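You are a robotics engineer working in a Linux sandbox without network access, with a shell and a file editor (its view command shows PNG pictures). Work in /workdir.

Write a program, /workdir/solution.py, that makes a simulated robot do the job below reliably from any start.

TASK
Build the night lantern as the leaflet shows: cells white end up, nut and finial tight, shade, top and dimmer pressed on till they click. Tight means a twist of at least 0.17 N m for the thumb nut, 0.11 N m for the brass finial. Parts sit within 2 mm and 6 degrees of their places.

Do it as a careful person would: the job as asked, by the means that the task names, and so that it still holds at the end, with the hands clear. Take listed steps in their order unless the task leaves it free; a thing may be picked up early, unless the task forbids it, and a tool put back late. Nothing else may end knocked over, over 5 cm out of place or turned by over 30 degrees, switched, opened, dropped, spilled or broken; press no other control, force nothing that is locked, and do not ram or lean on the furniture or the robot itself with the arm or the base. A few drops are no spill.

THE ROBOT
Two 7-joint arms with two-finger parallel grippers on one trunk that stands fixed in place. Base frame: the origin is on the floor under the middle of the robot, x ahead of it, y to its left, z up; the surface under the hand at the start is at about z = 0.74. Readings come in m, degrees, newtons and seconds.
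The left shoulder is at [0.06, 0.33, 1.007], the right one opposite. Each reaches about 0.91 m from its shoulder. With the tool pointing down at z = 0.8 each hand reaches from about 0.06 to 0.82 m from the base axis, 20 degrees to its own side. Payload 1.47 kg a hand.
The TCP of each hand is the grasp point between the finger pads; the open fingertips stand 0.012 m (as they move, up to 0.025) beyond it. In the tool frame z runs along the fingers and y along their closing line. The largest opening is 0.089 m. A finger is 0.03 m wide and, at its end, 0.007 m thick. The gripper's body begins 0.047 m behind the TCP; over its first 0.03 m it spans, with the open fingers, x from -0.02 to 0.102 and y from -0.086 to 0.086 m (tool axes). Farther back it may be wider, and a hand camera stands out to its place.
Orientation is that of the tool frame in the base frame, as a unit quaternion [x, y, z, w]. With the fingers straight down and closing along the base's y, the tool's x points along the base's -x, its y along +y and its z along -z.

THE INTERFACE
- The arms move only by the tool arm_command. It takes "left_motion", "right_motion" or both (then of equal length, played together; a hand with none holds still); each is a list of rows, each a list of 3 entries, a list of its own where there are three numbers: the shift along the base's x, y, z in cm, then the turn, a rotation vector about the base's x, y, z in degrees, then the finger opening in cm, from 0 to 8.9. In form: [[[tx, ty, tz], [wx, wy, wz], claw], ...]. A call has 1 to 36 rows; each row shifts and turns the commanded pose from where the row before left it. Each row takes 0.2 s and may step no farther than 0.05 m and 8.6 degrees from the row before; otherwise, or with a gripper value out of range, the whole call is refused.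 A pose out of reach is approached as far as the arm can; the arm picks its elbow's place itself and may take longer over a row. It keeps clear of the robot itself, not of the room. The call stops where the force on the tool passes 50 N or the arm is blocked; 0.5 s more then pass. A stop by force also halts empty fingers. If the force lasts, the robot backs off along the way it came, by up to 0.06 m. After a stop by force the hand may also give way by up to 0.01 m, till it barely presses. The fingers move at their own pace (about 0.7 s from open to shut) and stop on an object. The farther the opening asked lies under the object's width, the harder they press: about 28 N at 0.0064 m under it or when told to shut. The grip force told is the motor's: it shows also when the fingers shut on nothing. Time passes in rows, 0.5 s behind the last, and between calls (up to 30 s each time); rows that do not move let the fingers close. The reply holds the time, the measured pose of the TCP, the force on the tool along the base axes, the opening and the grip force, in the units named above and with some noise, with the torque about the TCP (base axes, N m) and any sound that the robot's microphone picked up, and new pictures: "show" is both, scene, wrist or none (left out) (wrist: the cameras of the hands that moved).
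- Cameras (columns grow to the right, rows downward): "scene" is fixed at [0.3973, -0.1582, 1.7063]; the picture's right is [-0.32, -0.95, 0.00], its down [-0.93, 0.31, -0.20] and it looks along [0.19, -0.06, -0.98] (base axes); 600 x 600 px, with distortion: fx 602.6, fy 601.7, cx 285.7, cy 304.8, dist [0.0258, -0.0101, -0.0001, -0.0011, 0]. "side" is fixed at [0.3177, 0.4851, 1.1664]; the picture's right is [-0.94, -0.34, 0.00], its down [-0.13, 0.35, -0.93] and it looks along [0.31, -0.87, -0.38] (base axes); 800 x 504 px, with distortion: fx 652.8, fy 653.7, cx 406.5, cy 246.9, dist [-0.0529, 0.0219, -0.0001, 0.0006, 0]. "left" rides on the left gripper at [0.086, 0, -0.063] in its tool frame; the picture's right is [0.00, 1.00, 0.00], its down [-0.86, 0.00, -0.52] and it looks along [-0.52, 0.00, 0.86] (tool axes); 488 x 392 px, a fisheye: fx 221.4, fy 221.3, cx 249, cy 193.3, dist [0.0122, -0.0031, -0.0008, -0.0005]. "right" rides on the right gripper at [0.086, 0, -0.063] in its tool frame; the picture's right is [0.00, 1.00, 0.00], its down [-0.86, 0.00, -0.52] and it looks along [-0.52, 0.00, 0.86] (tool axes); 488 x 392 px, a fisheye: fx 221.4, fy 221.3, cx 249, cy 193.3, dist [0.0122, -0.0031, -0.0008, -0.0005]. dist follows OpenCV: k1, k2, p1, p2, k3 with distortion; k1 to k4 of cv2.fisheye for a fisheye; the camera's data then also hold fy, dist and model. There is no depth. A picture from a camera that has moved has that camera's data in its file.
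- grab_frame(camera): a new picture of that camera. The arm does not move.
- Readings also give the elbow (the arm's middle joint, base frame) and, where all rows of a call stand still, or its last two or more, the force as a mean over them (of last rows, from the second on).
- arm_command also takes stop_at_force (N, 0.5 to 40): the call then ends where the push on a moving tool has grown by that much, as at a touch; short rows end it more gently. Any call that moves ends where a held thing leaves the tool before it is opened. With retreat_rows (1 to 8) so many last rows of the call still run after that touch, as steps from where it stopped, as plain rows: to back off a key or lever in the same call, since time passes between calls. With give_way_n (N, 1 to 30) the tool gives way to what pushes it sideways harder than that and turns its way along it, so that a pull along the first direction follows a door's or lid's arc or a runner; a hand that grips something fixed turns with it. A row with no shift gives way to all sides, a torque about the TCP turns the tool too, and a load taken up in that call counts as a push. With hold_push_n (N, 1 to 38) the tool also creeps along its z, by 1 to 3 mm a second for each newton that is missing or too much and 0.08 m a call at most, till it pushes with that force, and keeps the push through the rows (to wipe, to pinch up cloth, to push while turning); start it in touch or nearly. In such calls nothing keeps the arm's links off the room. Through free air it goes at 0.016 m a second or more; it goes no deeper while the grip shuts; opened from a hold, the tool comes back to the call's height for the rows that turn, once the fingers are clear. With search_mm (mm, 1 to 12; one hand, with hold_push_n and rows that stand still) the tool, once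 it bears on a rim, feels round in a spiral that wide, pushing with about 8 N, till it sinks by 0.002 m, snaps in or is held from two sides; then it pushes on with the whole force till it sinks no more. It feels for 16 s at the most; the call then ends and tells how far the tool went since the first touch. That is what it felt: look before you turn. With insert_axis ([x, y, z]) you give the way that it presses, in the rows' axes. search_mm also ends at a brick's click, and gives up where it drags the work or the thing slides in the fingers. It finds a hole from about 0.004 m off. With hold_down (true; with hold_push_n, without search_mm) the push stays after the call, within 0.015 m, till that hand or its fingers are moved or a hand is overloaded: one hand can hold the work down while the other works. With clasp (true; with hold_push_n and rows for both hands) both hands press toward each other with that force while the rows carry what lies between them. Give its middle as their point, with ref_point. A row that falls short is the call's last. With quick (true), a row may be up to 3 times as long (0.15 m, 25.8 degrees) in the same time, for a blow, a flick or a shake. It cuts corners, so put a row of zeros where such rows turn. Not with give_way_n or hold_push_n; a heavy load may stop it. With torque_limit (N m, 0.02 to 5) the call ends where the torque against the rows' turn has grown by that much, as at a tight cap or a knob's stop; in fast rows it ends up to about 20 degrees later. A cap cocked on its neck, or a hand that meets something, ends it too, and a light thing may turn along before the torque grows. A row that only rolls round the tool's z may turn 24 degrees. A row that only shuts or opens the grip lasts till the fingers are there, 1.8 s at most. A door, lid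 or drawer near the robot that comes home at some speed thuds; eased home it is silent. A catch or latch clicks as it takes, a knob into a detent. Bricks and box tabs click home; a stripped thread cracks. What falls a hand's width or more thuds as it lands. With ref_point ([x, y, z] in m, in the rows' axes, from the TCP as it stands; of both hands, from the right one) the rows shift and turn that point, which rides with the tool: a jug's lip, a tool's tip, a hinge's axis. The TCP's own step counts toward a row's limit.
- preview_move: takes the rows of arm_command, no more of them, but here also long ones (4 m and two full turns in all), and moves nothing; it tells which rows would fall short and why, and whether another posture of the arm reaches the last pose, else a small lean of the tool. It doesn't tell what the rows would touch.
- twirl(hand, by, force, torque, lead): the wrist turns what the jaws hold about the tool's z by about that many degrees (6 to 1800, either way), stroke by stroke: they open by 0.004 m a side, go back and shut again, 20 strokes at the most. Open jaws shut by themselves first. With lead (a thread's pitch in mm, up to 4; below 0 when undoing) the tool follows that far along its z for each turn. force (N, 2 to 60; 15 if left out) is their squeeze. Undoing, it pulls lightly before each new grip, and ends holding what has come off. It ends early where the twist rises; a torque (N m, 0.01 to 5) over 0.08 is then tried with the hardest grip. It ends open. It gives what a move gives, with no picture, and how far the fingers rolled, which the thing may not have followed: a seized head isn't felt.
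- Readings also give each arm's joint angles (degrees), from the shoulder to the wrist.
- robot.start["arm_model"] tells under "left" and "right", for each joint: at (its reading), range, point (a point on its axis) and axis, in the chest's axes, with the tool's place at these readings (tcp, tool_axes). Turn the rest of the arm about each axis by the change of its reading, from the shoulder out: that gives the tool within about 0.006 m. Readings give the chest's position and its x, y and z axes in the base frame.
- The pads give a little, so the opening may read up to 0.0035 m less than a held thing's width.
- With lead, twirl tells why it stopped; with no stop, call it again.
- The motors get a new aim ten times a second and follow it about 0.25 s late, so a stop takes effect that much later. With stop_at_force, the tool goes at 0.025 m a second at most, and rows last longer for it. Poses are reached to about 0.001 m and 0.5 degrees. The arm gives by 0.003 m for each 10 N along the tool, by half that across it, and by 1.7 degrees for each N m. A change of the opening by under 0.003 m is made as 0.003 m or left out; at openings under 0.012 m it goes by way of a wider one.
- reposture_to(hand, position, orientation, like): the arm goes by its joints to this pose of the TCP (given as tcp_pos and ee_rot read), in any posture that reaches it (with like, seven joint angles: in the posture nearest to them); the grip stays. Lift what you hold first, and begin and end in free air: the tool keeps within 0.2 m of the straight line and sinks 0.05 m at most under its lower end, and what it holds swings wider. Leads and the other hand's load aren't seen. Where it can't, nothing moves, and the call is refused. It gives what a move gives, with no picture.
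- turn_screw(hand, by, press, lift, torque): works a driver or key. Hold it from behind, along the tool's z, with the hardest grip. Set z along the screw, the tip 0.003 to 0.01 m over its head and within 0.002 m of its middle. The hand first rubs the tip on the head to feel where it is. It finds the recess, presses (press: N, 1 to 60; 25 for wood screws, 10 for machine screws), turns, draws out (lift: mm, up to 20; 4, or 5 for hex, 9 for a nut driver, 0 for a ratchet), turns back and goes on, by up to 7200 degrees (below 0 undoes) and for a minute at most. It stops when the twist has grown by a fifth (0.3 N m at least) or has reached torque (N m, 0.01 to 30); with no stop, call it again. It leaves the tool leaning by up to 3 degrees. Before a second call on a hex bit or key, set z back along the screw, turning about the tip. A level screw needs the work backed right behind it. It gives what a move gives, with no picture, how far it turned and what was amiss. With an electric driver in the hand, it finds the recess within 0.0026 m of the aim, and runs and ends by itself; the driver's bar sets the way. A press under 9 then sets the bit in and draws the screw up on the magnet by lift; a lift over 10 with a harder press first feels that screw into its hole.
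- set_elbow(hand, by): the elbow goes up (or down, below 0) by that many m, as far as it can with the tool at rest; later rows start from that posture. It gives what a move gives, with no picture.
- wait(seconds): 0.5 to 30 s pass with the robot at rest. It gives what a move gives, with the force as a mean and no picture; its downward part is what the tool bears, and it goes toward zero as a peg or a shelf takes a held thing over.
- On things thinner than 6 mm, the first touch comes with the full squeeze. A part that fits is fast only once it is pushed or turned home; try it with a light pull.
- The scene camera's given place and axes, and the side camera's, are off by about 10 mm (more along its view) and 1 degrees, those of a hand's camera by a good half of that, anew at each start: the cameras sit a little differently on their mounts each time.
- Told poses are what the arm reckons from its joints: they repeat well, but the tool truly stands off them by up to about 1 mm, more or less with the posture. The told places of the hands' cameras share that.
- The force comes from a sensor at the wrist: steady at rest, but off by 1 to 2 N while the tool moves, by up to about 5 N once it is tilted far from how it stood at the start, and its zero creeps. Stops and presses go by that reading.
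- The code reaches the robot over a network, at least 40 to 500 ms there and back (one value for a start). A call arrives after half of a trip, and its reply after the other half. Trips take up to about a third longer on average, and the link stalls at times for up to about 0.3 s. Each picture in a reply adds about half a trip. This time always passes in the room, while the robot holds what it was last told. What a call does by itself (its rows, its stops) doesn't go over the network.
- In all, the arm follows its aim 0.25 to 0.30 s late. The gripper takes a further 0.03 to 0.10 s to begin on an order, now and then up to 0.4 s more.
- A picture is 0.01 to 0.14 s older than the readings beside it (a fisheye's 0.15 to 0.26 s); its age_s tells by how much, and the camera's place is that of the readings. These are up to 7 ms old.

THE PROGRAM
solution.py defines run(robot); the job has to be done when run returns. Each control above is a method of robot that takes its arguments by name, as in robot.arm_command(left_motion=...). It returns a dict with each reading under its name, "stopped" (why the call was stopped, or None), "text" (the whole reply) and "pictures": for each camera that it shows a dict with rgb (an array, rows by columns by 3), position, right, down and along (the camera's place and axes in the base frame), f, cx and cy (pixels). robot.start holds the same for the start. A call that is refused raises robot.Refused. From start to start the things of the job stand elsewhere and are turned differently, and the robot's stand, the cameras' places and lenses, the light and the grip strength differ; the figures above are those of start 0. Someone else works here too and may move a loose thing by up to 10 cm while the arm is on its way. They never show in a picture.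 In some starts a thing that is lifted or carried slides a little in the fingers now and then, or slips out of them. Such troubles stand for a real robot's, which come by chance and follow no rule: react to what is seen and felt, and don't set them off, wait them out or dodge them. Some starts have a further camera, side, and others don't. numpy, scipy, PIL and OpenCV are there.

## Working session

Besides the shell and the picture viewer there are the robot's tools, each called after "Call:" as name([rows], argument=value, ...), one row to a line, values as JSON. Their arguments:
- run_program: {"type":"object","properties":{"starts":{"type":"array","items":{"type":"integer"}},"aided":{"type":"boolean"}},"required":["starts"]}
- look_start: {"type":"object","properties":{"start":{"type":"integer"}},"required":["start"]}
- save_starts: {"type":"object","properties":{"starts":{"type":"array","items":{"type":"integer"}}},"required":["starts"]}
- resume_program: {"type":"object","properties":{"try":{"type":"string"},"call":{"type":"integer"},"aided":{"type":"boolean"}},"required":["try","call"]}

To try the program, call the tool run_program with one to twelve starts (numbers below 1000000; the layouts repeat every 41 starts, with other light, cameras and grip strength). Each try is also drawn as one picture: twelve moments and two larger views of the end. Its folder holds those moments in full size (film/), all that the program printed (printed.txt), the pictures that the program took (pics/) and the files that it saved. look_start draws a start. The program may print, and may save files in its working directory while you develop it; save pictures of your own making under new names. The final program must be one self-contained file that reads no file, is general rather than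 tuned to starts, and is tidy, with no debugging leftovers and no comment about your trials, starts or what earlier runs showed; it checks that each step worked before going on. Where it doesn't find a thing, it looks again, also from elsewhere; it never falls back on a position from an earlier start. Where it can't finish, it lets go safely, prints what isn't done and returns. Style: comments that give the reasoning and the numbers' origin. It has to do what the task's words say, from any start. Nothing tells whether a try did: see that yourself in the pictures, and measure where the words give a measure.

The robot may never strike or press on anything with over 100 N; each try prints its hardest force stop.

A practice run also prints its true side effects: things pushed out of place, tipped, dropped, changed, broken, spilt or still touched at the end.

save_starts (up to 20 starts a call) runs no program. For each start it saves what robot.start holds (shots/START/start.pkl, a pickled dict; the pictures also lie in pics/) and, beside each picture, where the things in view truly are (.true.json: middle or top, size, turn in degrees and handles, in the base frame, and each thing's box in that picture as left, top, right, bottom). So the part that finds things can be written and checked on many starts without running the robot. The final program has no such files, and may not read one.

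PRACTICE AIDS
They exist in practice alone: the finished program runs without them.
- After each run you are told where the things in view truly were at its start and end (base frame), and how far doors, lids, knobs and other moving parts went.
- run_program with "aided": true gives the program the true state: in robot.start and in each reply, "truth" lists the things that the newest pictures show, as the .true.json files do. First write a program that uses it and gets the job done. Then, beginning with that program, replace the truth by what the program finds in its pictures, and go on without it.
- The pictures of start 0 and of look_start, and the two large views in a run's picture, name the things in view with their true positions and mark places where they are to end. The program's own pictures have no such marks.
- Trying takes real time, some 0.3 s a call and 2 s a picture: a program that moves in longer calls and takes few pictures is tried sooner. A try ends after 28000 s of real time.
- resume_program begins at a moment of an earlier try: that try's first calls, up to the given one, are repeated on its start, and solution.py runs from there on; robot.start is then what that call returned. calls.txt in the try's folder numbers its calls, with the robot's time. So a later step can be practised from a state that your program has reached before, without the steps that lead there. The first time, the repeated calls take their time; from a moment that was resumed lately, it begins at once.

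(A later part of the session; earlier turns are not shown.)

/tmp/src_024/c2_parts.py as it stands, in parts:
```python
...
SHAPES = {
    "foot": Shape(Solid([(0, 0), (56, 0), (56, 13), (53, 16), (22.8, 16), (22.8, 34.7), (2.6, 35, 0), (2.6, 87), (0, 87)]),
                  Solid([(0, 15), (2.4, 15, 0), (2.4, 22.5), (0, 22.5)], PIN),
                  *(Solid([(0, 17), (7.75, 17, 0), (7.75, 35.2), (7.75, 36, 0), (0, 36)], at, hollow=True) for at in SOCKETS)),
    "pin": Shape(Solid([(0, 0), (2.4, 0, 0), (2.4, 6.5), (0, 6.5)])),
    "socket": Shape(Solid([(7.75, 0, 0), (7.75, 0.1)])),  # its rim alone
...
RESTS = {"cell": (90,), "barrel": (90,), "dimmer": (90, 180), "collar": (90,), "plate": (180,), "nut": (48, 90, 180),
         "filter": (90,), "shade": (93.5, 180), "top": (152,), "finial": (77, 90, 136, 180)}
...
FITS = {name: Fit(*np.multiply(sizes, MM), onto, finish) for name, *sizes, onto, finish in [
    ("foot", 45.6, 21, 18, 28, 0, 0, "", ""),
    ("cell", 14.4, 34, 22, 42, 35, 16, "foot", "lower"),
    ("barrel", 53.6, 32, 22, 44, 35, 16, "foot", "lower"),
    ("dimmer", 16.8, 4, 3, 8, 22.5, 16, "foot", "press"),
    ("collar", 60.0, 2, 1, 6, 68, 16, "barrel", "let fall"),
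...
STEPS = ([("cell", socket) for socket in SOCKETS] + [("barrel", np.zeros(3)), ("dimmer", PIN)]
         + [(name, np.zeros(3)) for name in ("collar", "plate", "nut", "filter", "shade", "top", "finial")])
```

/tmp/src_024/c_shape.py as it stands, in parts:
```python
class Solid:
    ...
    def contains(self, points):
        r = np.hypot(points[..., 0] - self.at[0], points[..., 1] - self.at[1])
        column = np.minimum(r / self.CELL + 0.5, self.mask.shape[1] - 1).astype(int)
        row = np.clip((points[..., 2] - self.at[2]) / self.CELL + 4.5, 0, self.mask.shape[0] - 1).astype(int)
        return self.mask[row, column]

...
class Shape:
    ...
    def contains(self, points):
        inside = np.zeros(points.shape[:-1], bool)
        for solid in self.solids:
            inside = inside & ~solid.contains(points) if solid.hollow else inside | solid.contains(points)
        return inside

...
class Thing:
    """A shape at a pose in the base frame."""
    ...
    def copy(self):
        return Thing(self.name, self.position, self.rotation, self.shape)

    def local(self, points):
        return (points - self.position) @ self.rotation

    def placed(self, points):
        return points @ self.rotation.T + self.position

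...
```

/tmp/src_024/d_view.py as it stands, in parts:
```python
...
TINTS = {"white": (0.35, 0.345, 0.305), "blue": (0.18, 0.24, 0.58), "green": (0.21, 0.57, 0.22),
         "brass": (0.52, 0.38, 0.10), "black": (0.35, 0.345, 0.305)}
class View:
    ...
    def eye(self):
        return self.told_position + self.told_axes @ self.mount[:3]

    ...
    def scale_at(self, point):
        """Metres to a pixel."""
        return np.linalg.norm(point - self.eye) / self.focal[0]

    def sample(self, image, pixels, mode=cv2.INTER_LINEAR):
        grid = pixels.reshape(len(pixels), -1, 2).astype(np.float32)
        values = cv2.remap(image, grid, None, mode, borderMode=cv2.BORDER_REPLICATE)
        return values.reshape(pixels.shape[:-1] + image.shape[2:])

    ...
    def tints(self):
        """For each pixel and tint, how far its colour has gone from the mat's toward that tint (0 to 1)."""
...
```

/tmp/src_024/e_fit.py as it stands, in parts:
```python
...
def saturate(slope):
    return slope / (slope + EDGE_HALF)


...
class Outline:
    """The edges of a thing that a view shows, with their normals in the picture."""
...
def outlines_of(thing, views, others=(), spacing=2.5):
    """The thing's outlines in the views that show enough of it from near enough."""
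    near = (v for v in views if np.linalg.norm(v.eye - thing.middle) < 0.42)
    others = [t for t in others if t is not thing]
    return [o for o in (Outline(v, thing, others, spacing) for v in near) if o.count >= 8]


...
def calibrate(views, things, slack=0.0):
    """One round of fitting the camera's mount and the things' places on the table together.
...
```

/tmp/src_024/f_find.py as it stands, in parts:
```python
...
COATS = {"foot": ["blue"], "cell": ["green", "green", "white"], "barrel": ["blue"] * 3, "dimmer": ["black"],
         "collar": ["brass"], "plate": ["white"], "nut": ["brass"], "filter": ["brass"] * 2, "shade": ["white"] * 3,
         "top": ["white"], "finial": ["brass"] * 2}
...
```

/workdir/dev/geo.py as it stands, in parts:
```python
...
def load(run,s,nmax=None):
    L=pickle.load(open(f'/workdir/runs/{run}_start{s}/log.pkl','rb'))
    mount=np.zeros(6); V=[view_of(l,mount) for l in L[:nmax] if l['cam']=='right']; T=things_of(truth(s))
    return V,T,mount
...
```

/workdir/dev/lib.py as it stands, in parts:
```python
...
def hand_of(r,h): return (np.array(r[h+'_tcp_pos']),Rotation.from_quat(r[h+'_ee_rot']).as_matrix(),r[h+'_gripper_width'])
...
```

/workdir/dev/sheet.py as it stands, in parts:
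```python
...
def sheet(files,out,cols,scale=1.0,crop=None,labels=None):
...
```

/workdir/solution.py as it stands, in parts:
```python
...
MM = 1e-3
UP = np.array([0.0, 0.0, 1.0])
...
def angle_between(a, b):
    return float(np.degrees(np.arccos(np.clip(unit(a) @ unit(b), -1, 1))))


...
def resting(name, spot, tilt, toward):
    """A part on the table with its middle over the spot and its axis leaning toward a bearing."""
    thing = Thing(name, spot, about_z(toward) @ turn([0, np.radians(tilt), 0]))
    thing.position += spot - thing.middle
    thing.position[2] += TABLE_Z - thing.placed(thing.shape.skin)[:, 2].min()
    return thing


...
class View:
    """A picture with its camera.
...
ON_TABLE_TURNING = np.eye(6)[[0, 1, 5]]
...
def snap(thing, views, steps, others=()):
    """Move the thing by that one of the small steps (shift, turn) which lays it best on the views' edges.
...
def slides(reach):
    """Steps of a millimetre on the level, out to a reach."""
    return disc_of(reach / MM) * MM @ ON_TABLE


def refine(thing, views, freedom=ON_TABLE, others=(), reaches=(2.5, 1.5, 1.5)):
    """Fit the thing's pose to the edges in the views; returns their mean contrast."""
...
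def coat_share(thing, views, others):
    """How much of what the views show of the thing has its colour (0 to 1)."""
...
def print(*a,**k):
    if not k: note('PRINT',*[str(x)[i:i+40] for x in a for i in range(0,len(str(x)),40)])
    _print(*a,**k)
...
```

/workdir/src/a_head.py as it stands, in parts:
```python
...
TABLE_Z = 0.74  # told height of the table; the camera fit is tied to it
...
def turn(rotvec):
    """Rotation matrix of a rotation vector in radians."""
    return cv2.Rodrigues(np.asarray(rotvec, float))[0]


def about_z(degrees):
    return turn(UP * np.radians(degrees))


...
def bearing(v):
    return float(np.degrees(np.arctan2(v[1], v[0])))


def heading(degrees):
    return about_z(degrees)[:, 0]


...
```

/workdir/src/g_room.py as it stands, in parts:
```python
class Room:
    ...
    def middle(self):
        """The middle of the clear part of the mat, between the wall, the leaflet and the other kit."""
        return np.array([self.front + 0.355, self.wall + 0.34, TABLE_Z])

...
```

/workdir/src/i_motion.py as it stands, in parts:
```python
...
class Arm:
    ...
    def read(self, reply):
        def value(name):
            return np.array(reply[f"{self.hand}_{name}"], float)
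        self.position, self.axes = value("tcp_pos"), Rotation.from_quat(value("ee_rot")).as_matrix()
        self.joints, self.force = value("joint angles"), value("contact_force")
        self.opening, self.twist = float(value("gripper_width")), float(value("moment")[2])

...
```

View /workdir/view/a.png

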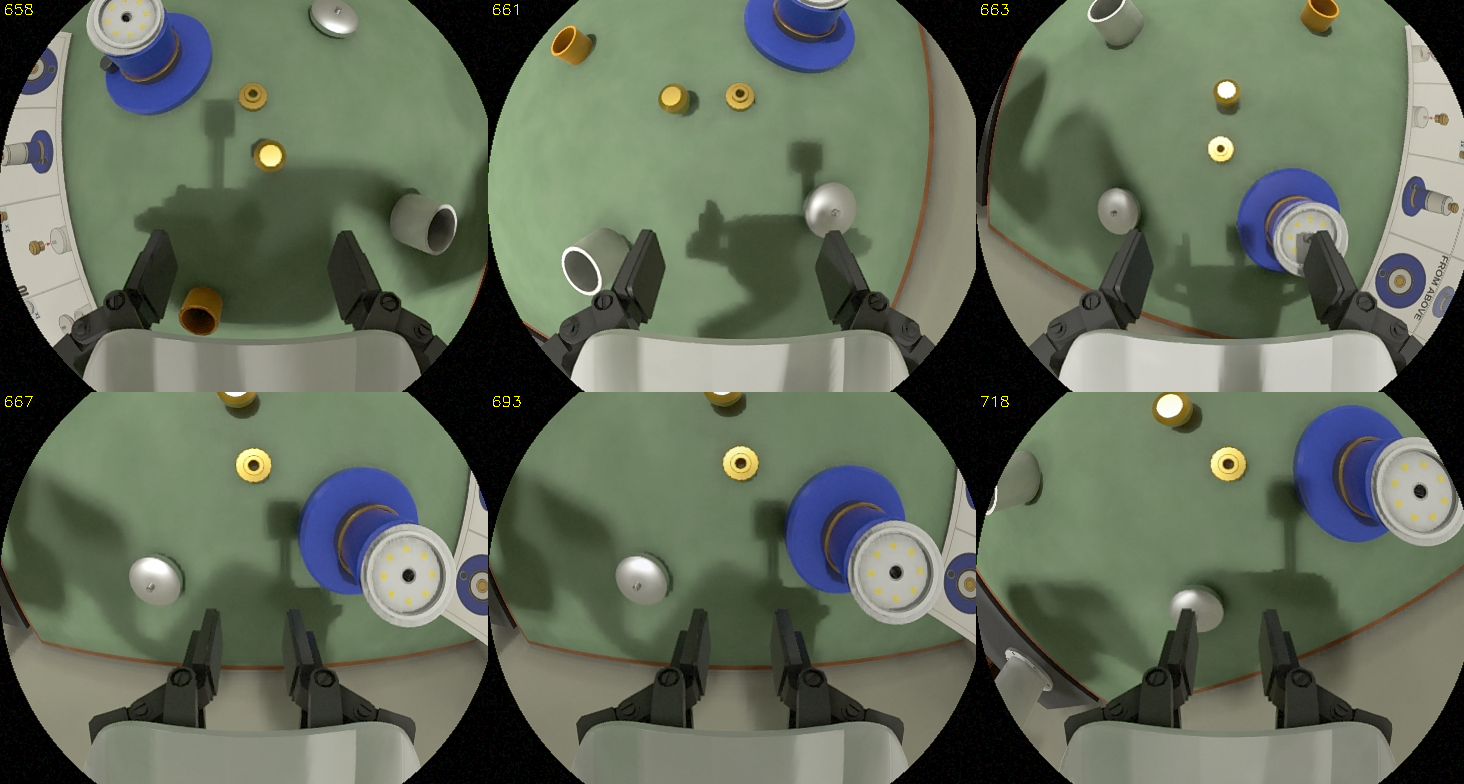

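```bash
cd /workdir; export OMP_NUM_THREADS=1 OPENBLAS_NUM_THREADS=1; cp solution.py /tmp/sol_030.py; cp -r src /tmp/src_030; cat > /tmp/t1.py <<'E'
import sys; sys.path.insert(0,'/workdir/dev')
from lib import *
import time
st,log=pickle.load(open('/workdir/runs/030_start111/log.pkl','rb'))
mount=np.array([ -0.66,2.78,-8.17,-10.91,-9.64,-6.44])*MM
V=lambda i: View(log[i-1][2]['pictures']['right'],mount,hand_of(log[i-1][2],'right'))
views=[V(i) for i in (658,661,663)]
spot=np.array([.5634,-.266,.74])
for v in views: print(angle_between(v.eye-spot,UP),np.linalg.norm(v.eye-spot))
for tilt in (0,180,48,90):
    p=resting('nut',spot,tilt,0); c0=snap(p,views,slides(15*MM)); c=refine(p,views,ON_TABLE_TURNING); print(tilt,p.middle/MM,c0,c,coat_share(p,views,[]))
E
python3 /tmp/t1.py; grep -h "guide" runs/02[14]*/notes.txt runs/030*/notes.txt | awk '{print $NF}' | sort -n | head -20 | tr '\n' ' '; grep -h examine runs/0*/notes.txt | wc -l; grep -l examine runs/0*/notes.txt
```

```text
17.551771024426074 0.20401361624770945
17.389540362101588 0.20352816113341124
4.595030040923267 0.2270610043644238
0 [ 563.34 -266.04  748.  ] 0.3217670267278498 0.3386989813130181 0.7575658559799194
180 [ 563.39 -266.02  748.  ] 0.2918491071584273 0.2948800824505235 0.7219876646995544
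48 [ 561.54 -265.05  750.56] 0.18057229195112062 0.18556747999456194 0.7463160753250122
90 [ 561.03 -265.53  752.3 ] 0.09393252352232574 0.0757771835505535 0.7116205096244812
0.15 0.17 0.18 0.19 0.25 0.26 0.3 0.3 0.3 0.3 0.3 0.31 0.31 0.32 0.32 0.32 0.32 0.33 0.33 0.33 106
runs/019_start16/notes.txt
runs/019_start18/notes.txt
runs/020_start22/notes.txt
runs/020_start5/notes.txt
runs/021_start15/notes.txt
runs/021_start21/notes.txt
runs/021_start25/notes.txt
runs/021_start8/notes.txt
runs/024_start15/notes.txt
runs/024_start44/notes.txt
runs/024_start45/notes.txt
runs/024_start48/notes.txt
runs/024_start64/notes.txt
runs/030_start111/notes.txt
runs/030_start42/notes.txt
runs/030_start55/notes.txt
```

```bash
cd /workdir; export OMP_NUM_THREADS=1 OPENBLAS_NUM_THREADS=1; cat > /tmp/perch.py <<'E'
VOXEL = 2 * MM
ACROSS = np.array([heading(45 * k)[:2] for k in range(4)])  # the ways across an edge in a picture


def edge_maps(view):
    rows, columns = view.rgb.shape[:2]
    pixels = np.stack(np.meshgrid(np.arange(columns), np.arange(rows)), -1)
    slopes = []
    for way in 0.8 * ACROSS:
        ahead, behind = view.sample(view.tone, pixels + way), view.sample(view.tone, pixels - way)
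        slopes.append(saturate(np.linalg.norm((ahead - behind) / (0.8 * (ahead + behind)), axis=-1)))
    return [cv2.GaussianBlur(np.float32(slopes[k] - slopes[k - 2]), (0, 0), BLUR) * view.clear for k in range(4)]
BLUR=1.2

def slants(step):
    for tilt in np.arange(0, 181, step):
        for toward in np.linspace(0, 360, max(1, round(360 / step * np.sin(np.radians(tilt)))), endpoint=False):
            yield about_z(toward) @ turn([0, np.radians(tilt), 0])


def perches(name, low, high, likely, views, others, step=12):
    pad = int(Thing(name, low).bound / VOXEL) + 1
    size = ((high - low) / VOXEL).astype(int) + 1
    grid = low + np.stack(np.meshgrid(*(np.arange(-pad, n + pad) for n in size), indexing="ij"), -1) * VOXEL
    taken = np.any([t.shape.contains(t.local(grid)) for t in others] + [grid[..., 2] < TABLE_Z - MM], axis=0)
    free = ~binary_dilation(taken)
    coats = [list(TINTS).index(coat) for coat in COATS[name]]
    edges, tint = [], 0
    for view in views:
        pixels = view.pixels(grid)
        edges.append([view.sample(image, pixels) * free for image in edge_maps(view)])
        tint = tint + view.sample(view.tints[..., coats].max(-1), pixels) / len(views)
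    tint[taken] = -1

    def at(table, point):
        i, j, k = np.round((point - likely) / VOXEL).astype(int) + pad
        return table[i:i + size[0], j:j + size[1], k:k + size[2]]
    fits = []
    for rotation in slants(step):
        part = Thing(name, likely - rotation[:, 2] * SHAPES[name].height / 2, rotation)
        total, count = np.zeros(size, np.float32), 0
        for view, tables in zip(views, edges):
            outline = Outline(view, part, spacing=part.bound / view.scale_at(likely) / 4)
            for point, way in zip(outline.points, np.abs(outline.normals @ ACROSS.T).argmax(1)):
                total += at(tables[way], point)
            count += outline.count
        faces = part.placed(part.shape.faces[::11])
        total *= np.sqrt(np.maximum(0, sum(at(tint, point) for point in faces)) / len(faces)) / max(1, count)
        best = np.unravel_index(total.argmax(), size)
        part.position += low + np.array(best) * VOXEL - likely
        fits.append((float(total[best]), part))
    return sorted(fits, key=lambda fit: -fit[0])
E
cat > /tmp/t2.py <<'E'
import sys; sys.path.insert(0,'/workdir/dev')
from lib import *
from scipy.ndimage import binary_dilation
import time
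exec(open('/tmp/perch.py').read())
st,log=pickle.load(open('/workdir/runs/030_start111/log.pkl','rb'))
mount=np.array([ -0.66,2.78,-8.17,-10.91,-9.64,-6.44])*MM
V=lambda i: View(log[i-1][2]['pictures']['right'],mount,hand_of(log[i-1][2],'right'))
foot=Thing('foot',[.6553,-.3152,.74],about_z(89.5))
others=[foot]+[Thing(n,foot.placed(at*MM+UP*FITS[n].seat)) for n,at in STEPS[:6]]
ims=[]
for calls in ((403,405,407),(433,435,437),(552,554,556)):
    views=[V(i) for i in calls]; t=time.time()
    f=perches('plate',foot.position+[-.056,-.056,0.01],foot.position+[.056,.056,.11],foot.position+UP*0.09,views,others)
    print('t',time.time()-t); res=[]
    for s,p in f[:10]:
        m0=p.middle.copy(); t0=p.tilt
        c=refine(p,views,np.eye(6),others,reaches=(4,2.5,1.5,1.5)); sh=coat_share(p,views,others)
        print(round(s,3),(m0-foot.position)/MM,round(t0),'->',(p.middle-foot.position)/MM,round(p.tilt),round(bearing(p.axis)),round(c,2),round(sh,2)); res.append((c*sh**.5,p))
    p=max(res,key=lambda r:r[0])[1]; print('t',time.time()-t)
    for v in views:
        im=cv2.resize(np.uint8(v.rgb[:,:,::-1]),None,fx=3,fy=3,interpolation=cv2.INTER_CUBIC)
        for q in Outline(v,p,others).pixels: cv2.circle(im,tuple(int(x) for x in q*3+1),1,(0,0,255),-1)
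        c=(v.pixels(p.middle)*3).astype(int); c=np.maximum(c,220); ims.append(im[c[1]-220:c[1]+220,c[0]-220:c[0]+220])
sheet(ims,'/workdir/view/a.png',3,1.0)
E
python3 /tmp/t2.py
```

```text
t 13.519578695297241
0.204 [-4.  6. 84.] 132 -> [-3.68  5.93 81.78] 133 -46 0.42 0.91
0.195 [-6. 10. 84.] 48 -> [-6.46  8.78 85.55] 47 134 0.4 0.93
0.195 [-4.  6. 82.] 132 -> [-3.67  5.93 81.76] 133 -46 0.42 0.92
0.189 [-6.  8. 86.] 48 -> [-6.2   8.08 84.43] 46 141 0.31 0.92
0.185 [-6.  8. 84.] 36 -> [-5.67  7.91 85.35] 40 134 0.32 0.91
0.175 [-6. 10. 86.] 48 -> [-5.78  9.64 85.7 ] 49 113 0.22 0.91
0.172 [-4.  6. 80.] 144 -> [-3.79  6.01 81.66] 139 -47 0.32 0.92
0.171 [-6. 10. 86.] 60 -> [-6.35 10.41 83.97] 58 125 0.25 0.93
0.171 [-4.  6. 82.] 132 -> [-4.13  6.   82.34] 132 -62 0.25 0.91
0.169 [-6.  8. 86.] 60 -> [-5.87  8.35 85.51] 59 138 0.25 0.93
t 15.3781578540802
t 16.378430366516113
0.159 [-12.   4.  86.] 48 -> [-12.57   3.03  85.57] 49 155 0.32 0.92
0.153 [-12.   4.  86.] 48 -> [-12.58   3.04  85.64] 49 155 0.32 0.92
0.14 [-12.   2.  86.] 60 -> [-12.05   2.81  85.47] 58 152 0.19 0.91
0.139 [-10.   4.  88.] 132 -> [-9.44  3.29 87.72] 133 -18 0.23 0.9
0.137 [-10.   2.  84.] 132 -> [-9.45  1.4  82.52] 132 -27 0.31 0.91
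0.13 [-8.  4. 86.] 132 -> [-7.99  3.78 86.7 ] 131 0 0.14 0.86
0.13 [-12.   2.  82.] 36 -> [-11.48   1.89  83.26] 37 160 0.21 0.9
0.128 [-12.   0.  80.] 48 -> [-11.01   0.77  81.28] 47 133 0.18 0.89
0.123 [-12.   2.  82.] 36 -> [-10.73   2.04  83.67] 38 147 0.23 0.88
0.119 [-8.  2. 78.] 144 -> [-8.05  0.91 79.37] 145 -25 0.22 0.86
t 18.442456007003784
t 14.000787734985352
0.195 [-12.   4.  86.] 48 -> [-12.34   3.21  85.42] 49 154 0.36 0.92
0.184 [-10.   0.  82.] 132 -> [-8.8   1.42 81.79] 131 -26 0.35 0.91
0.178 [-12.   4.  84.] 48 -> [-12.35   3.21  85.39] 49 154 0.36 0.92
0.171 [-12.   2.  84.] 36 -> [-11.65   2.48  85.15] 39 159 0.25 0.9
0.168 [-12.   4.  86.] 60 -> [-12.61   3.5   85.3 ] 56 153 0.28 0.92
0.168 [-12.   2.  82.] 36 -> [-12.1    2.37  82.16] 35 134 0.24 0.88
0.161 [-10.   2.  82.] 144 -> [-9.63  1.38 81.45] 146 -42 0.28 0.86
0.161 [-8.  2. 80.] 132 -> [-8.75  1.43 81.84] 131 -26 0.36 0.92
0.158 [-10.   2.  80.] 156 -> [-10.44   1.84  81.78] 152 -26 0.28 0.87
0.158 [-12.   4.  84.] 24 -> [-12.21   3.36  83.65] 27 155 0.24 0.88
t 15.967572927474976
```

View /workdir/view/a.png

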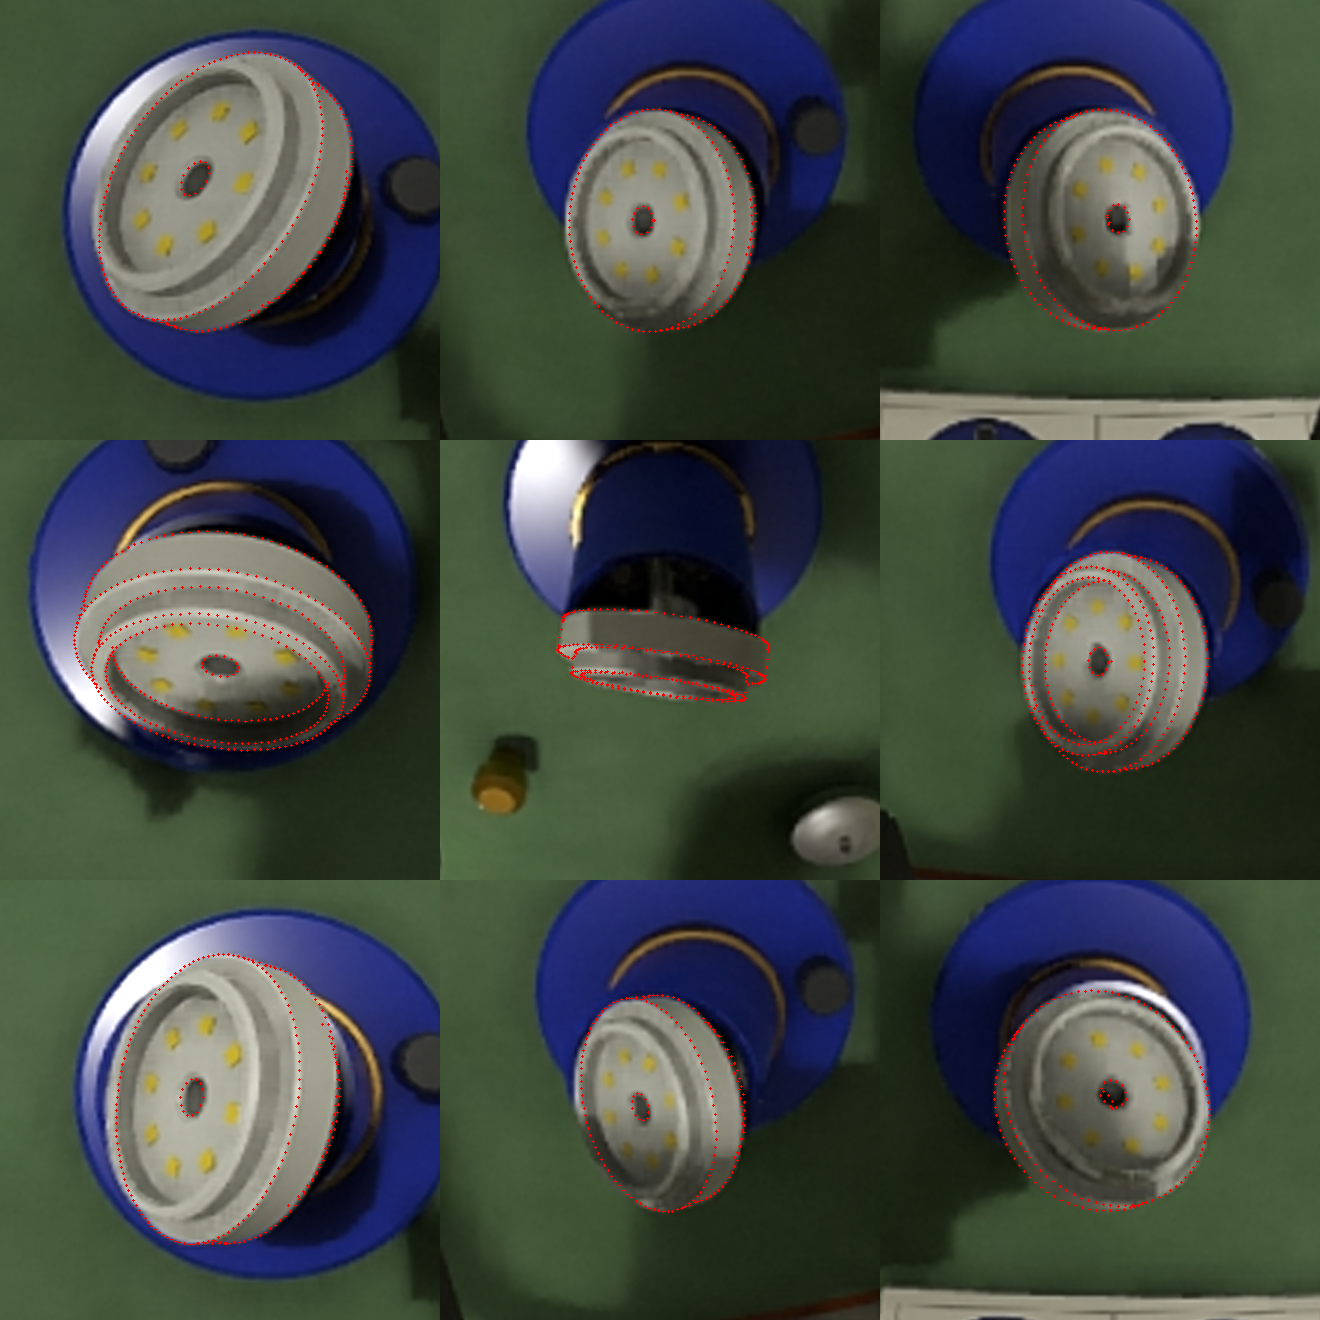

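```bash
cd /workdir; export OMP_NUM_THREADS=1 OPENBLAS_NUM_THREADS=1; cat > /tmp/t3.py <<'E'
import sys; sys.path.insert(0,'/workdir/dev')
from lib import *
import re,time
D=[]
for f in sorted(glob.glob('/workdir/runs/0*/notes.txt')):
    L=open(f).read().splitlines()
    if not any(' examine ' in l for l in L): continue
    try: st,log=pickle.load(open(f.replace('notes.txt','log.pkl'),'rb'))
    except Exception as e: print('no log',f); continue
    mount=None
    for i,l in enumerate(L):
        w=l.split()
        if len(w)<3: continue
        if w[2]=='survey': mount=np.array([float(x) for x in re.search(r'\[(.*)\]',l).group(1).split()])*MM
        if w[2]=='examine':
            m=re.search(r'\[(.*)\] (\S+) (\S+) (\S+)',l); mid=np.array([float(x) for x in m.group(1).split()])*MM
            if float(m.group(4))<0.12 or mount is None: continue
            pics=[r for n,k,r in log[:int(w[0])] if not isinstance(r,str) and r.get('pictures')][-3:]
            D.append(dict(run=f.split('/')[-2],call=int(w[0]),name=w[3],mid=mid,tilt=float(m.group(2)),merit=float(m.group(4)),mount=mount,
              pics=[(r['pictures']['right'],hand_of(r,'right')) for r in pics],next=[x[:70] for x in L[i+1:i+4]]))
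    del log
pickle.dump(D,open('/tmp/exam.pkl','wb'))
for d in D: print(d['run'],d['call'],d['name'],d['tilt'],d['merit'],'|',' | '.join(' '.join(x.split()[2:]) for x in d['next']))
E
python3 /tmp/t3.py | cut -c1-220
```

```text
Traceback (most recent call last):
  File "/tmp/t3.py", line 14, in <module>
    if w[2]=='survey': mount=np.array([float(x) for x in re.search(r'\[(.*)\]',l).group(1).split()])*MM
                                                         ^^^^^^^^^^^^^^^^^^^^^^^^^^^^^^
AttributeError: 'NoneType' object has no attribute 'group'
```

```bash
cd /workdir; export OMP_NUM_THREADS=1 OPENBLAS_NUM_THREADS=1; grep -h survey runs/019_start16/notes.txt runs/020_start5/notes.txt runs/021_start15/notes.txt | head -5; grep -h " foot \[" runs/019_start16/notes.txt | head -2; grep -h -A1 examine runs/019_start16/notes.txt | head -6; python3 -c "
import pickle; m=pickle.load(open('/workdir/dev/mounts.pkl','rb')); print(type(m), list(m)[:30])"
```

```text
225 496 survey 4
24 52 survey 12 12 [ -0.71   2.75   4.81  -2.01   7.54 -11.51]
50 99 survey 11 12 [ -0.71   2.75   4.81  -2.01   7.54 -11.51]
213 421 survey 9 9 [ -0.71   2.75   4.81  -2.01   7.54 -11.51]
260 515 survey 7 8 [ -0.71   2.75   4.81  -2.01   7.54 -11.51]
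26 54 foot [ 457.73 -243.92  740.  ] -101.67
225 496 foot [ 369.52 -229.83  740.  ] 84.65
44 94 examine cell [ 593.03 -335.78  747.2 ] 90.0 -144.5 0.23
48 102 sight cell [0.37 0.18] 0.4
--
63 136 examine cell [433.77  10.76 747.2 ] 90.0 34.61 0.25
66 144 sight cell [0.58 0.32] 0.33
--
<class 'dict'> [17, 2, 6, 8, 13, 14, 20, 24, 25, 27, 28]
```

```bash
cd /workdir; export OMP_NUM_THREADS=1 OPENBLAS_NUM_THREADS=1; python3 - <<'E'
s=open('/tmp/t3.py').read()
s=s.replace("if w[2]=='survey': mount","""if w[2]=='foot' and '[' in l and 'seen' not in l and mount is None:
            m=re.search(r'\\[(.*)\\] (\\S+)',l); foot=Thing('foot',np.array([float(x) for x in m.group(1).split()])*MM,about_z(float(m.group(2))))
            mount=np.zeros(6); vs=[View(r['pictures']['right'],mount,hand_of(r,'right')) for n,k,r in log[:int(w[0])] if not isinstance(r,str) and r.get('pictures')]
            for sl in (0.02,0.008,0,0,0): calibrate(vs,[foot],sl)
            print(f,mount/MM)
        if w[2]=='survey' and '[' in l: mount""")
open('/tmp/t3.py','w').write(s)
E
python3 /tmp/t3.py | cut -c1-200
```

```text
/workdir/runs/019_start16/notes.txt [  1.2    4.49  -8.3   15.59   4.67 -23.22]
/workdir/runs/019_start18/notes.txt [3.76 4.57 6.09 1.54 0.21 3.45]
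/workdir/runs/020_start22/notes.txt [-0.79  4.61  1.48  1.88  3.52 -1.13]
/workdir/runs/020_start5/notes.txt [ -0.61   2.68   5.01  -2.52   7.06 -12.2 ]
/workdir/runs/021_start15/notes.txt [ 1.76  3.22 -2.41 -0.62 -0.28  1.78]
/workdir/runs/021_start21/notes.txt [ 4.59 -1.23  7.38 10.98 -1.61 -1.75]
/workdir/runs/021_start25/notes.txt [-0.7   0.76 -9.46  2.09 -0.13  5.55]
/workdir/runs/021_start8/notes.txt [  0.68  -5.4  -10.35   5.97  -7.9  -12.  ]
/workdir/runs/024_start15/notes.txt [ 2.03  3.1  -2.37 -0.66 -1.37  1.55]
no log /workdir/runs/024_start44/notes.txt
/workdir/runs/024_start45/notes.txt [ 2.2  -3.25 11.86 -4.38 -5.13 -7.43]
no log /workdir/runs/024_start48/notes.txt
/workdir/runs/024_start64/notes.txt [ -2.53  -4.14   7.17  10.23   2.43 -12.43]
/workdir/runs/030_start111/notes.txt [ -1.55   1.41  -8.52 -18.37  -6.27  -3.7 ]
/workdir/runs/030_start42/notes.txt [ -3.47  -1.49 -20.41  -4.73  -4.5   -5.52]
/workdir/runs/030_start55/notes.txt [-1.63 -0.47 -0.06 -0.78  2.32 -1.26]
019_start16 44 cell 90.0 0.23 | sight cell [0.37 0.18] 0.4 | grip cell 90 0 14.3 | DROP cell [448. -24. 740.] [ 0.95 -0.31 0. ] [([0.434, 0.011,
019_start16 63 cell 90.0 0.25 | sight cell [0.58 0.32] 0.33 | grip cell 90 0 14.3 | DROP cell [ 454. -108. 740.] [0.62 0.79 0. ] [([0.419, -0.106
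019_start16 81 cell 90.0 0.27 | sight finial [-0.13 0.63] 0.49 | grip finial 90 0 24.8 | DROP finial [ 704. -316. 740.] [ 0.95 -0.32 0. ] [([0.615, -
019_start16 99 finial 180.0 0.34 | sight nut [0.28 0.31] 0.33 | grip nut 90 0 24.5 | DROP nut [ 584. -186. 740.] [-0.38 0.93 0. ] [([0.549, -0.
019_start16 117 nut 180.0 0.28 | sight dimmer [-1.36 -0.94] 0.27 | grip dimmer 75 0 16.7 | DROP dimmer [ 616. -164. 740.] [-0.89 0.46 0. ] [([0.638,
019_start16 135 dimmer 0.0 0.13 | sight filter [-0.2 0.3] 0.5 | grip filter 90 0 36.9 | DROP filter [ 696. -242. 740.] [ 0.47 -0.88 0. ] [([0.741,
019_start16 154 filter 90.0 0.33 | sight shade [0.4 0.88] 0.51 | grip shade 180 0 48.0 | PRINT shade the right hand has no room at [ 0.77 -0. 39 0.89]
019_start16 202 top 0.0 0.36 | foot [ 369.52 -229.83 740. ] 84.65 | survey 4 | blobs cell [[598.0, -332.0], [422.0, -114.0], [426.0, 6.0]]
019_start18 59 cell 90.0 0.23 | sight cell [0.65 0.1 ] 0.38 | grip cell 90 0 14.4 | DROP cell [ 704. -322. 740.] [0.62 0.79 0. ] [([0.66, -0.386,
019_start18 79 cell 90.0 0.23 | sight finial [-0.17 0.23] 0.45 | grip finial 90 0 24.9 | DROP finial [ 672. -262. 740.] [ 0.95 -0.32 0. ] [([0.64, -0
019_start18 97 finial 0.0 0.34 | sight nut [-0.05 0.42] 0.27 | grip nut 90 0 24.9 | DROP nut [ 420. -308. 740.] [-0.38 0.93 0. ] [([0.434, -0.
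019_start18 115 nut 0.0 0.26 | sight dimmer [-1.81 1.36] 0.33 | grip dimmer 120 0 16.3 | DROP dimmer [520. -30. 740.] [-0.89 0.46 0. ] [([0.565, -0.
019_start18 153 filter 0.0 0.35 | sight shade [-5.08 -1.88] 0.2 | grip shade 90 0 48.5 | DROP shade [ 456. -228. 740.] [-0.84 0.54 0. ] [([0.487, -
019_start18 172 shade 0.0 0.32 | sight barrel [-0.07 1.18] 0.46 | grip barrel 90 0 53.6 | DROP barrel [488. 14. 740.] [-0.95 -0.31 0. ] [([0.523, 0.0
019_start18 190 barrel 0.0 0.27 | sight top [-0.73 -0.27] 0.44 | grip top 90 0 49.2 | DROP top [ 572. -316. 740.] [0.99 0.17 0. ] [([0.521, -0.325
019_start18 209 top 0.0 0.4 | survey 9 | blobs cell [[664.0, -378.0], [608.0, -48.0]] | blobs dimmer [[472.0, 170.0], [630.0, -60.0], [650.0, -402.0],
020_start22 70 cell 90.0 0.23 | true [604.0, -407.0, 747.0] 90 -92.0 | PRINT cell: the hand cannot get at the cell | MOUNT cell
020_start5 64 cell 90.0 0.24 | true [474.0, -114.0, 747.0] 90 -178.0 | sight cell [ 0.4 -0.54] 0.3 | grip cell -88 35 14.1
020_start5 279 dimmer 0.0 0.29 | true [586.0, -328.0, 747.0] 0 96.0 | sight dimmer [ 0.6 -0.21] 0.35 | grip dimmer -75 0 16.7
020_start5 323 dimmer 0.0 0.27 | true [440.0, -235.0, 747.0] 0 86.0 | sight dimmer [ 0.31 -0.09] 0.33 | grip dimmer 60 15 16.7
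020_start5 550 nut 0.0 0.26 | true [499.0, 8.0, 748.0] 0 -130.0 | sight nut [-0.51 -0.42] 0.29 | grip nut 135 0 24.9
020_start5 1143 shade 0.0 0.41 | true [635.0, -35.0, 766.0] 0 -165.0 | sight shade [-0.27 -0.08] 0.42 | grip shade -75 0 49.3
020_start5 1228 finial 77.0 0.19 | true [635.0, 8.0, 752.0] 74 -88.0 | sight finial [-0.32 -0.19] 0.31 | grip finial -171 35 24.9
020_start5 1289 finial 77.0 0.16 | true [659.0, 29.0, 752.0] 74 113.0 | sight finial [0.18 0.2 ] 0.26 | grip finial -11 0 24.9
020_start5 1344 finial 0.0 0.32 | true [586.0, 30.0, 754.0] 0 -156.0 | sight finial [0.83 0.27] 0.44 | grip finial -105 0 24.9
021_start15 96 cell 90.0 0.27 | sight cell [ 0.15 -0.17] 0.3 | grip cell -30 35 14.3 | bare 261 0
021_start15 171 cell 90.0 0.24 | sight cell [ 0.72 -0.31] 0.31 | grip cell -151 35 14.3 | bare 261 0
021_start21 432 finial 0.0 0.18 | sight finial [ 3.01 -4.75] 0.2 | grip finial -105 0 25.2 | sight foot [-0.01 0.62] 0.43
021_start21 559 finial 180.0 0.3 | sight finial [-0.57 -0.24] 0.44 | grip finial -120 35 24.8 | bare 437 0
021_start21 588 finial 90.0 0.16 | sight finial [-0.12 -0.17] 0.22 | grip finial 30 0 24.8 | bare 437 0
021_start21 616 finial 0.0 0.32 | sight finial [-0.33 -0.66] 0.47 | grip finial 30 0 24.8 | sight foot [ 0.22 -0.02] 0.47
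021_start25 113 cell 90.0 0.21 | sight cell [0.31 0.17] 0.25 | grip cell 84 15 14.3 | bare 261 0
021_start25 139 cell 0.0 0.27 | sight cell [ 0.29 -0.24] 0.54 | grip cell -120 0 14.3 | sight foot [-0.68 -0.23] 0.3
024_start15 132 barrel 0.0 0.37 | sight barrel [ 0.28 -0.01] 0.43 | grip barrel -45 15 52.4 | bare 1117 0
024_start15 161 barrel 0.0 0.37 | sight barrel [0.4 0.1] 0.45 | grip barrel -75 0 53.6 | sight foot [0.31 0.04] 0.43
024_start45 161 collar 0.0 0.43 | sight collar [ 0.34 -0. ] 0.43 | grip collar -30 15 59.5 | bare 1222 0
024_start45 188 collar 0.0 0.46 | sight collar [ 0.61 -0.01] 0.44 | grip collar -90 0 60.1 | sight foot [-0.92 0.67] 0.44
024_start64 424 finial 0.0 0.14 | MOUNT finial | sight finial [ 2.12 -1.85] 0.08 | sight finial [4.16 1.21] -0.04
030_start111 215 collar 0.0 0.38 | sight collar [0.4 0.16] 0.4 | grip collar 30 15 59.2 | bare 1313 0
030_start111 244 collar 0.0 0.36 | sight collar [-0.12 0.14] 0.39 | grip collar -60 0 59.2 | PRINT collar: the collar slipped out of the fi ngers
030_start111 280 collar 0.0 0.14 | sight collar [ 1.67 -0.05] 0.24 | grip collar -90 0 59.6 | sight foot [-0.16 0.42] 0.47
030_start111 335 collar 0.0 0.42 | survey 7 7 [ -0.66 2.78 -8.17 -10.91 -9.64 -6.44] | MOUNT collar | sight collar [-0.37 0.21] 0.42
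030_start111 627 nut 48.0 0.33 | sight nut [-0.26 0.23] 0.34 | grip nut 112 35 23.2 | PRINT nut: the nut slipped out of the fingers
030_start111 663 nut 0.0 0.29 | sight nut [ 0.66 -0.87] 0.3 | grip nut 135 0 13.6 | PRINT nut: the fingers did not close on the nu t
030_start42 193 collar 0.0 0.34 | sight collar [ 0.25 -0.19] 0.41 | grip collar -75 0 59.5 | sight foot [-0.27 0.4 ] 0.36
030_start42 227 collar 0.0 0.37 | MOUNT collar | sight collar [-0.05 -0.02] 0.46 | grip collar -135 0 60.0
030_start55 216 collar 0.0 0.34 | sight collar [-0.26 0.18] 0.37 | grip collar 90 0 59.9 | sight foot [-0.61 0.06] 0.42
```

```bash
cd /workdir; export OMP_NUM_THREADS=1 OPENBLAS_NUM_THREADS=1; cat > /tmp/t4.py <<'E'
import sys; sys.path.insert(0,'/workdir/dev')
from lib import *
from scipy.ndimage import binary_dilation
import time
exec(open('/tmp/perch.py').read())
D=pickle.load(open('/tmp/exam.pkl','rb'))
for d in D[int(sys.argv[1])::2]:
    name=d['name']; views=[View(p,d['mount'],h) for p,h in d['pics']]; spot=np.r_[d['mid'][:2],.74]
    fits=[]
    for tilt in (0, *RESTS.get(name, ())):
        part = resting(name, spot, tilt, 0)
        turns = np.arange(0, 360, np.degrees(2 * MM / part.bound)) if tilt % 180 else [0]
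        poses = [resting(name, spot, tilt, toward) for toward in turns]
        poses.sort(key=lambda pose: -snap(pose, views, slides(8 * MM), []))
        best=[]
        for pose in poses[:4]:
            c=refine(pose, views, ON_TABLE_TURNING, []); n=sum(o.count for o in outlines_of(pose,views))
            best.append((c*coat_share(pose,views,[])**.5,n,tilt))
        fits.append(max(best))
    s=f"{d['run']} {d['call']} {name} {d['tilt']}: "
    for e in (0,.5,1):
        r=sorted([(m*n**e,t) for m,n,t in fits],reverse=True); s+=f" e{e}: {r[0][1]} /{r[1][1]} {r[1][0]/r[0][0]:.2f};"
    t=time.time(); f=perches(name,spot+[-.016,-.016,0.004],spot+[.016,.016,.04],d['mid'],views,[]); res=[]
    for _,p in f[:10]:
        c=refine(p,views,np.eye(6),[],reaches=(4,2.5,1.5,1.5)); n=sum(o.count for o in outlines_of(p,views)); m=c*coat_share(p,views,[])**.5
        res.append((m*n**.5,m,p))
    _,m,p=max(res,key=lambda r:r[0])
    print(s,f"| free {p.tilt:.0f} {(p.middle-d['mid'])/MM} {m:.2f} vs {d['merit']} {time.time()-t:.0f}s",flush=True)
E
python3 /tmp/t4.py 0 > /tmp/o0 & python3 /tmp/t4.py 1 > /tmp/o1; wait; cat /tmp/o0 /tmp/o1 | sort -k3,3 -k4,4n
```

```text
019_start18 190 barrel 0.0:  e0: 0 /90 0.34; e0.5: 0 /90 0.32; e1: 0 /90 0.30; | free 180 [ 0.01  0.05 -0.82] 0.27 vs 0.27 3s
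024_start15 132 barrel 0.0:  e0: 0 /90 0.32; e0.5: 0 /90 0.30; e1: 0 /90 0.29; | free 179 [ 0.08  0.11 -0.18] 0.37 vs 0.37 4s
024_start15 161 barrel 0.0:  e0: 0 /90 0.34; e0.5: 0 /90 0.32; e1: 0 /90 0.30; | free 1 [0.08 0.01 0.14] 0.34 vs 0.37 2s
021_start25 139 cell 0.0:  e0: 0 /90 0.07; e0.5: 0 /90 0.07; e1: 0 /90 0.06; | free 1 [ 0.15 -0.14  0.49] 0.28 vs 0.27 2s
019_start16 44 cell 90.0:  e0: 90 /0 0.35; e0.5: 90 /0 0.37; e1: 90 /0 0.40; | free 112 [ 3.65  3.23 10.21] 0.10 vs 0.23 3s
019_start16 63 cell 90.0:  e0: 90 /0 0.30; e0.5: 90 /0 0.32; e1: 90 /0 0.34; | free 99 [ 3.61 -3.16  8.4 ] 0.12 vs 0.25 3s
019_start16 81 cell 90.0:  e0: 90 /0 0.27; e0.5: 90 /0 0.29; e1: 90 /0 0.32; | free 61 [ 4.8   1.12 19.48] 0.09 vs 0.27 3s
019_start18 59 cell 90.0:  e0: 90 /0 0.07; e0.5: 90 /0 0.07; e1: 90 /0 0.08; | free 88 [ 0.05 -0.07 -0.19] 0.23 vs 0.23 3s
019_start18 79 cell 90.0:  e0: 90 /0 0.03; e0.5: 90 /0 0.03; e1: 90 /0 0.04; | free 89 [-0.08 -0.19 -1.31] 0.22 vs 0.23 2s
020_start22 70 cell 90.0:  e0: 90 /0 0.13; e0.5: 90 /0 0.14; e1: 90 /0 0.15; | free 85 [-0.43  0.05  0.03] 0.24 vs 0.23 3s
020_start5 64 cell 90.0:  e0: 90 /0 0.13; e0.5: 90 /0 0.14; e1: 90 /0 0.15; | free 88 [-0.03 -0.2   0.48] 0.24 vs 0.24 3s
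021_start15 171 cell 90.0:  e0: 90 /0 0.08; e0.5: 90 /0 0.09; e1: 90 /0 0.10; | free 88 [0.08 0.   0.18] 0.26 vs 0.24 3s
021_start15 96 cell 90.0:  e0: 90 /0 0.03; e0.5: 90 /0 0.03; e1: 90 /0 0.03; | free 88 [ 0.04 -0.   -0.2 ] 0.27 vs 0.27 2s
021_start25 113 cell 90.0:  e0: 90 /0 0.21; e0.5: 90 /0 0.23; e1: 90 /0 0.24; | free 83 [-0.26 -0.5   1.37] 0.22 vs 0.21 2s
024_start45 161 collar 0.0:  e0: 0 /90 0.01; e0.5: 0 /90 0.02; e1: 0 /90 0.02; | free 2 [-0.11  0.    0.82] 0.44 vs 0.43 3s
024_start45 188 collar 0.0:  e0: 0 /90 0.02; e0.5: 0 /90 0.02; e1: 0 /90 0.02; | free 179 [-0.08 -0.06  0.66] 0.43 vs 0.46 3s
030_start111 215 collar 0.0:  e0: 0 /90 0.04; e0.5: 0 /90 0.04; e1: 0 /90 0.04; | free 179 [ 0.01 -0.14  0.5 ] 0.39 vs 0.38 2s
030_start111 244 collar 0.0:  e0: 0 /90 0.03; e0.5: 0 /90 0.03; e1: 0 /90 0.03; | free 0 [-0.   -0.06  0.5 ] 0.34 vs 0.36 3s
030_start111 280 collar 0.0:  e0: 0 /90 0.26; e0.5: 0 /90 0.27; e1: 0 /90 0.27; | free 142 [-1.96 -0.04 17.18] 0.36 vs 0.14 2s
030_start111 335 collar 0.0:  e0: 0 /90 0.01; e0.5: 0 /90 0.01; e1: 0 /90 0.01; | free 1 [-0.06  0.12  0.94] 0.40 vs 0.42 3s
030_start42 193 collar 0.0:  e0: 0 /90 0.02; e0.5: 0 /90 0.02; e1: 0 /90 0.02; | free 179 [-0.07 -0.02  0.53] 0.35 vs 0.34 2s
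030_start42 227 collar 0.0:  e0: 0 /90 0.02; e0.5: 0 /90 0.02; e1: 0 /90 0.02; | free 1 [-0.06 -0.05  1.07] 0.35 vs 0.37 4s
030_start55 216 collar 0.0:  e0: 0 /90 0.03; e0.5: 0 /90 0.03; e1: 0 /90 0.03; | free 180 [ 0.01 -0.06  0.75] 0.35 vs 0.34 3s
019_start16 135 dimmer 0.0:  e0: 180 /0 0.87; e0.5: 180 /0 0.88; e1: 180 /0 0.88; | free 151 [-3.19 -2.15 10.03] 0.10 vs 0.13 2s
020_start5 279 dimmer 0.0:  e0: 0 /180 0.98; e0.5: 0 /180 0.98; e1: 0 /180 0.98; | free 3 [0.07 0.16 2.07] 0.30 vs 0.29 1s
020_start5 323 dimmer 0.0:  e0: 180 /0 0.99; e0.5: 180 /0 0.99; e1: 180 /0 1.00; | free 177 [ 0.06 -0.08 -1.62] 0.28 vs 0.27 2s
019_start18 153 filter 0.0:  e0: 0 /90 0.31; e0.5: 0 /90 0.29; e1: 0 /90 0.28; | free 0 [-0.02 -0.07 -0.78] 0.36 vs 0.35 3s
019_start16 154 filter 90.0:  e0: 90 /0 0.75; e0.5: 90 /0 0.82; e1: 90 /0 0.90; | free 96 [ 0.36 -1.5   5.81] 0.15 vs 0.33 3s
019_start18 97 finial 0.0:  e0: 0 /180 0.53; e0.5: 0 /180 0.52; e1: 0 /180 0.50; | free 0 [-0.05  0.03 -0.4 ] 0.34 vs 0.34 3s
020_start5 1344 finial 0.0:  e0: 0 /180 0.65; e0.5: 0 /180 0.64; e1: 0 /180 0.63; | free 0 [0.25 0.04 1.72] 0.35 vs 0.32 3s
021_start21 432 finial 0.0:  e0: 136 /0 0.58; e0.5: 136 /0 0.57; e1: 136 /0 0.56; | free 139 [ 1.24 -2.22  2.89] 0.33 vs 0.18 2s
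021_start21 616 finial 0.0:  e0: 0 /180 0.72; e0.5: 0 /180 0.72; e1: 0 /180 0.72; | free 1 [-0.45 -0.38  2.18] 0.35 vs 0.32 2s
024_start64 424 finial 0.0:  e0: 0 /136 0.94; e0.5: 0 /136 0.94; e1: 0 /136 0.93; | free 36 [ 1.22 -2.2   9.48] 0.15 vs 0.14 2s
020_start5 1228 finial 77.0:  e0: 77 /136 0.91; e0.5: 77 /136 0.89; e1: 77 /136 0.87; | free 135 [-0.3  -0.35  2.22] 0.17 vs 0.19 2s
020_start5 1289 finial 77.0:  e0: 77 /136 0.97; e0.5: 77 /136 0.94; e1: 77 /136 0.92; | free 136 [ 0.19 -0.05  0.93] 0.15 vs 0.16 3s
021_start21 588 finial 90.0:  e0: 90 /136 0.99; e0.5: 90 /136 0.95; e1: 90 /136 0.91; | free 138 [0.58 0.3  3.65] 0.14 vs 0.16 2s
019_start16 99 finial 180.0:  e0: 180 /0 0.83; e0.5: 180 /136 0.86; e1: 180 /136 0.90; | free 169 [-2.91 -3.91  6.47] 0.14 vs 0.34 3s
021_start21 559 finial 180.0:  e0: 180 /0 0.82; e0.5: 180 /0 0.82; e1: 180 /0 0.83; | free 180 [-0.21 -0.04  1.37] 0.33 vs 0.3 2s
019_start18 115 nut 0.0:  e0: 0 /48 0.66; e0.5: 0 /180 0.70; e1: 0 /180 0.81; | free 6 [-0.34 -0.09 -0.96] 0.28 vs 0.26 3s
020_start5 550 nut 0.0:  e0: 0 /48 0.69; e0.5: 0 /180 0.77; e1: 0 /180 0.88; | free 5 [-0.55 -0.17  1.45] 0.28 vs 0.26 3s
030_start111 663 nut 0.0:  e0: 0 /180 0.86; e0.5: 0 /180 0.98; e1: 180 /0 0.90; | free 178 [ 0.08 -0.29  2.71] 0.26 vs 0.29 3s
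030_start111 627 nut 48.0:  e0: 48 /0 0.73; e0.5: 48 /0 0.73; e1: 48 /180 0.78; | free 48 [ 0.03 -0.07 -0.31] 0.33 vs 0.33 3s
019_start16 117 nut 180.0:  e0: 48 /0 0.94; e0.5: 48 /0 0.91; e1: 48 /0 0.87; | free 16 [ 1.46 -1.69  6.04] 0.16 vs 0.28 3s
019_start18 172 shade 0.0:  e0: 0 /180 0.38; e0.5: 0 /180 0.39; e1: 0 /180 0.40; | free 0 [ 0.01 -0.01 -0.32] 0.35 vs 0.32 3s
020_start5 1143 shade 0.0:  e0: 0 /180 0.53; e0.5: 0 /180 0.55; e1: 0 /180 0.56; | free 0 [ 0.   -0.02  1.12] 0.42 vs 0.41 3s
019_start16 202 top 0.0:  e0: 152 /0 0.97; e0.5: 152 /0 0.84; e1: 152 /0 0.73; | free 172 [-0.85  4.5  -0.55] 0.19 vs 0.36 3s
019_start18 209 top 0.0:  e0: 0 /152 0.59; e0.5: 0 /152 0.68; e1: 0 /152 0.78; | free 1 [ 0.01 -0.01 -0.04] 0.41 vs 0.4 4s
```

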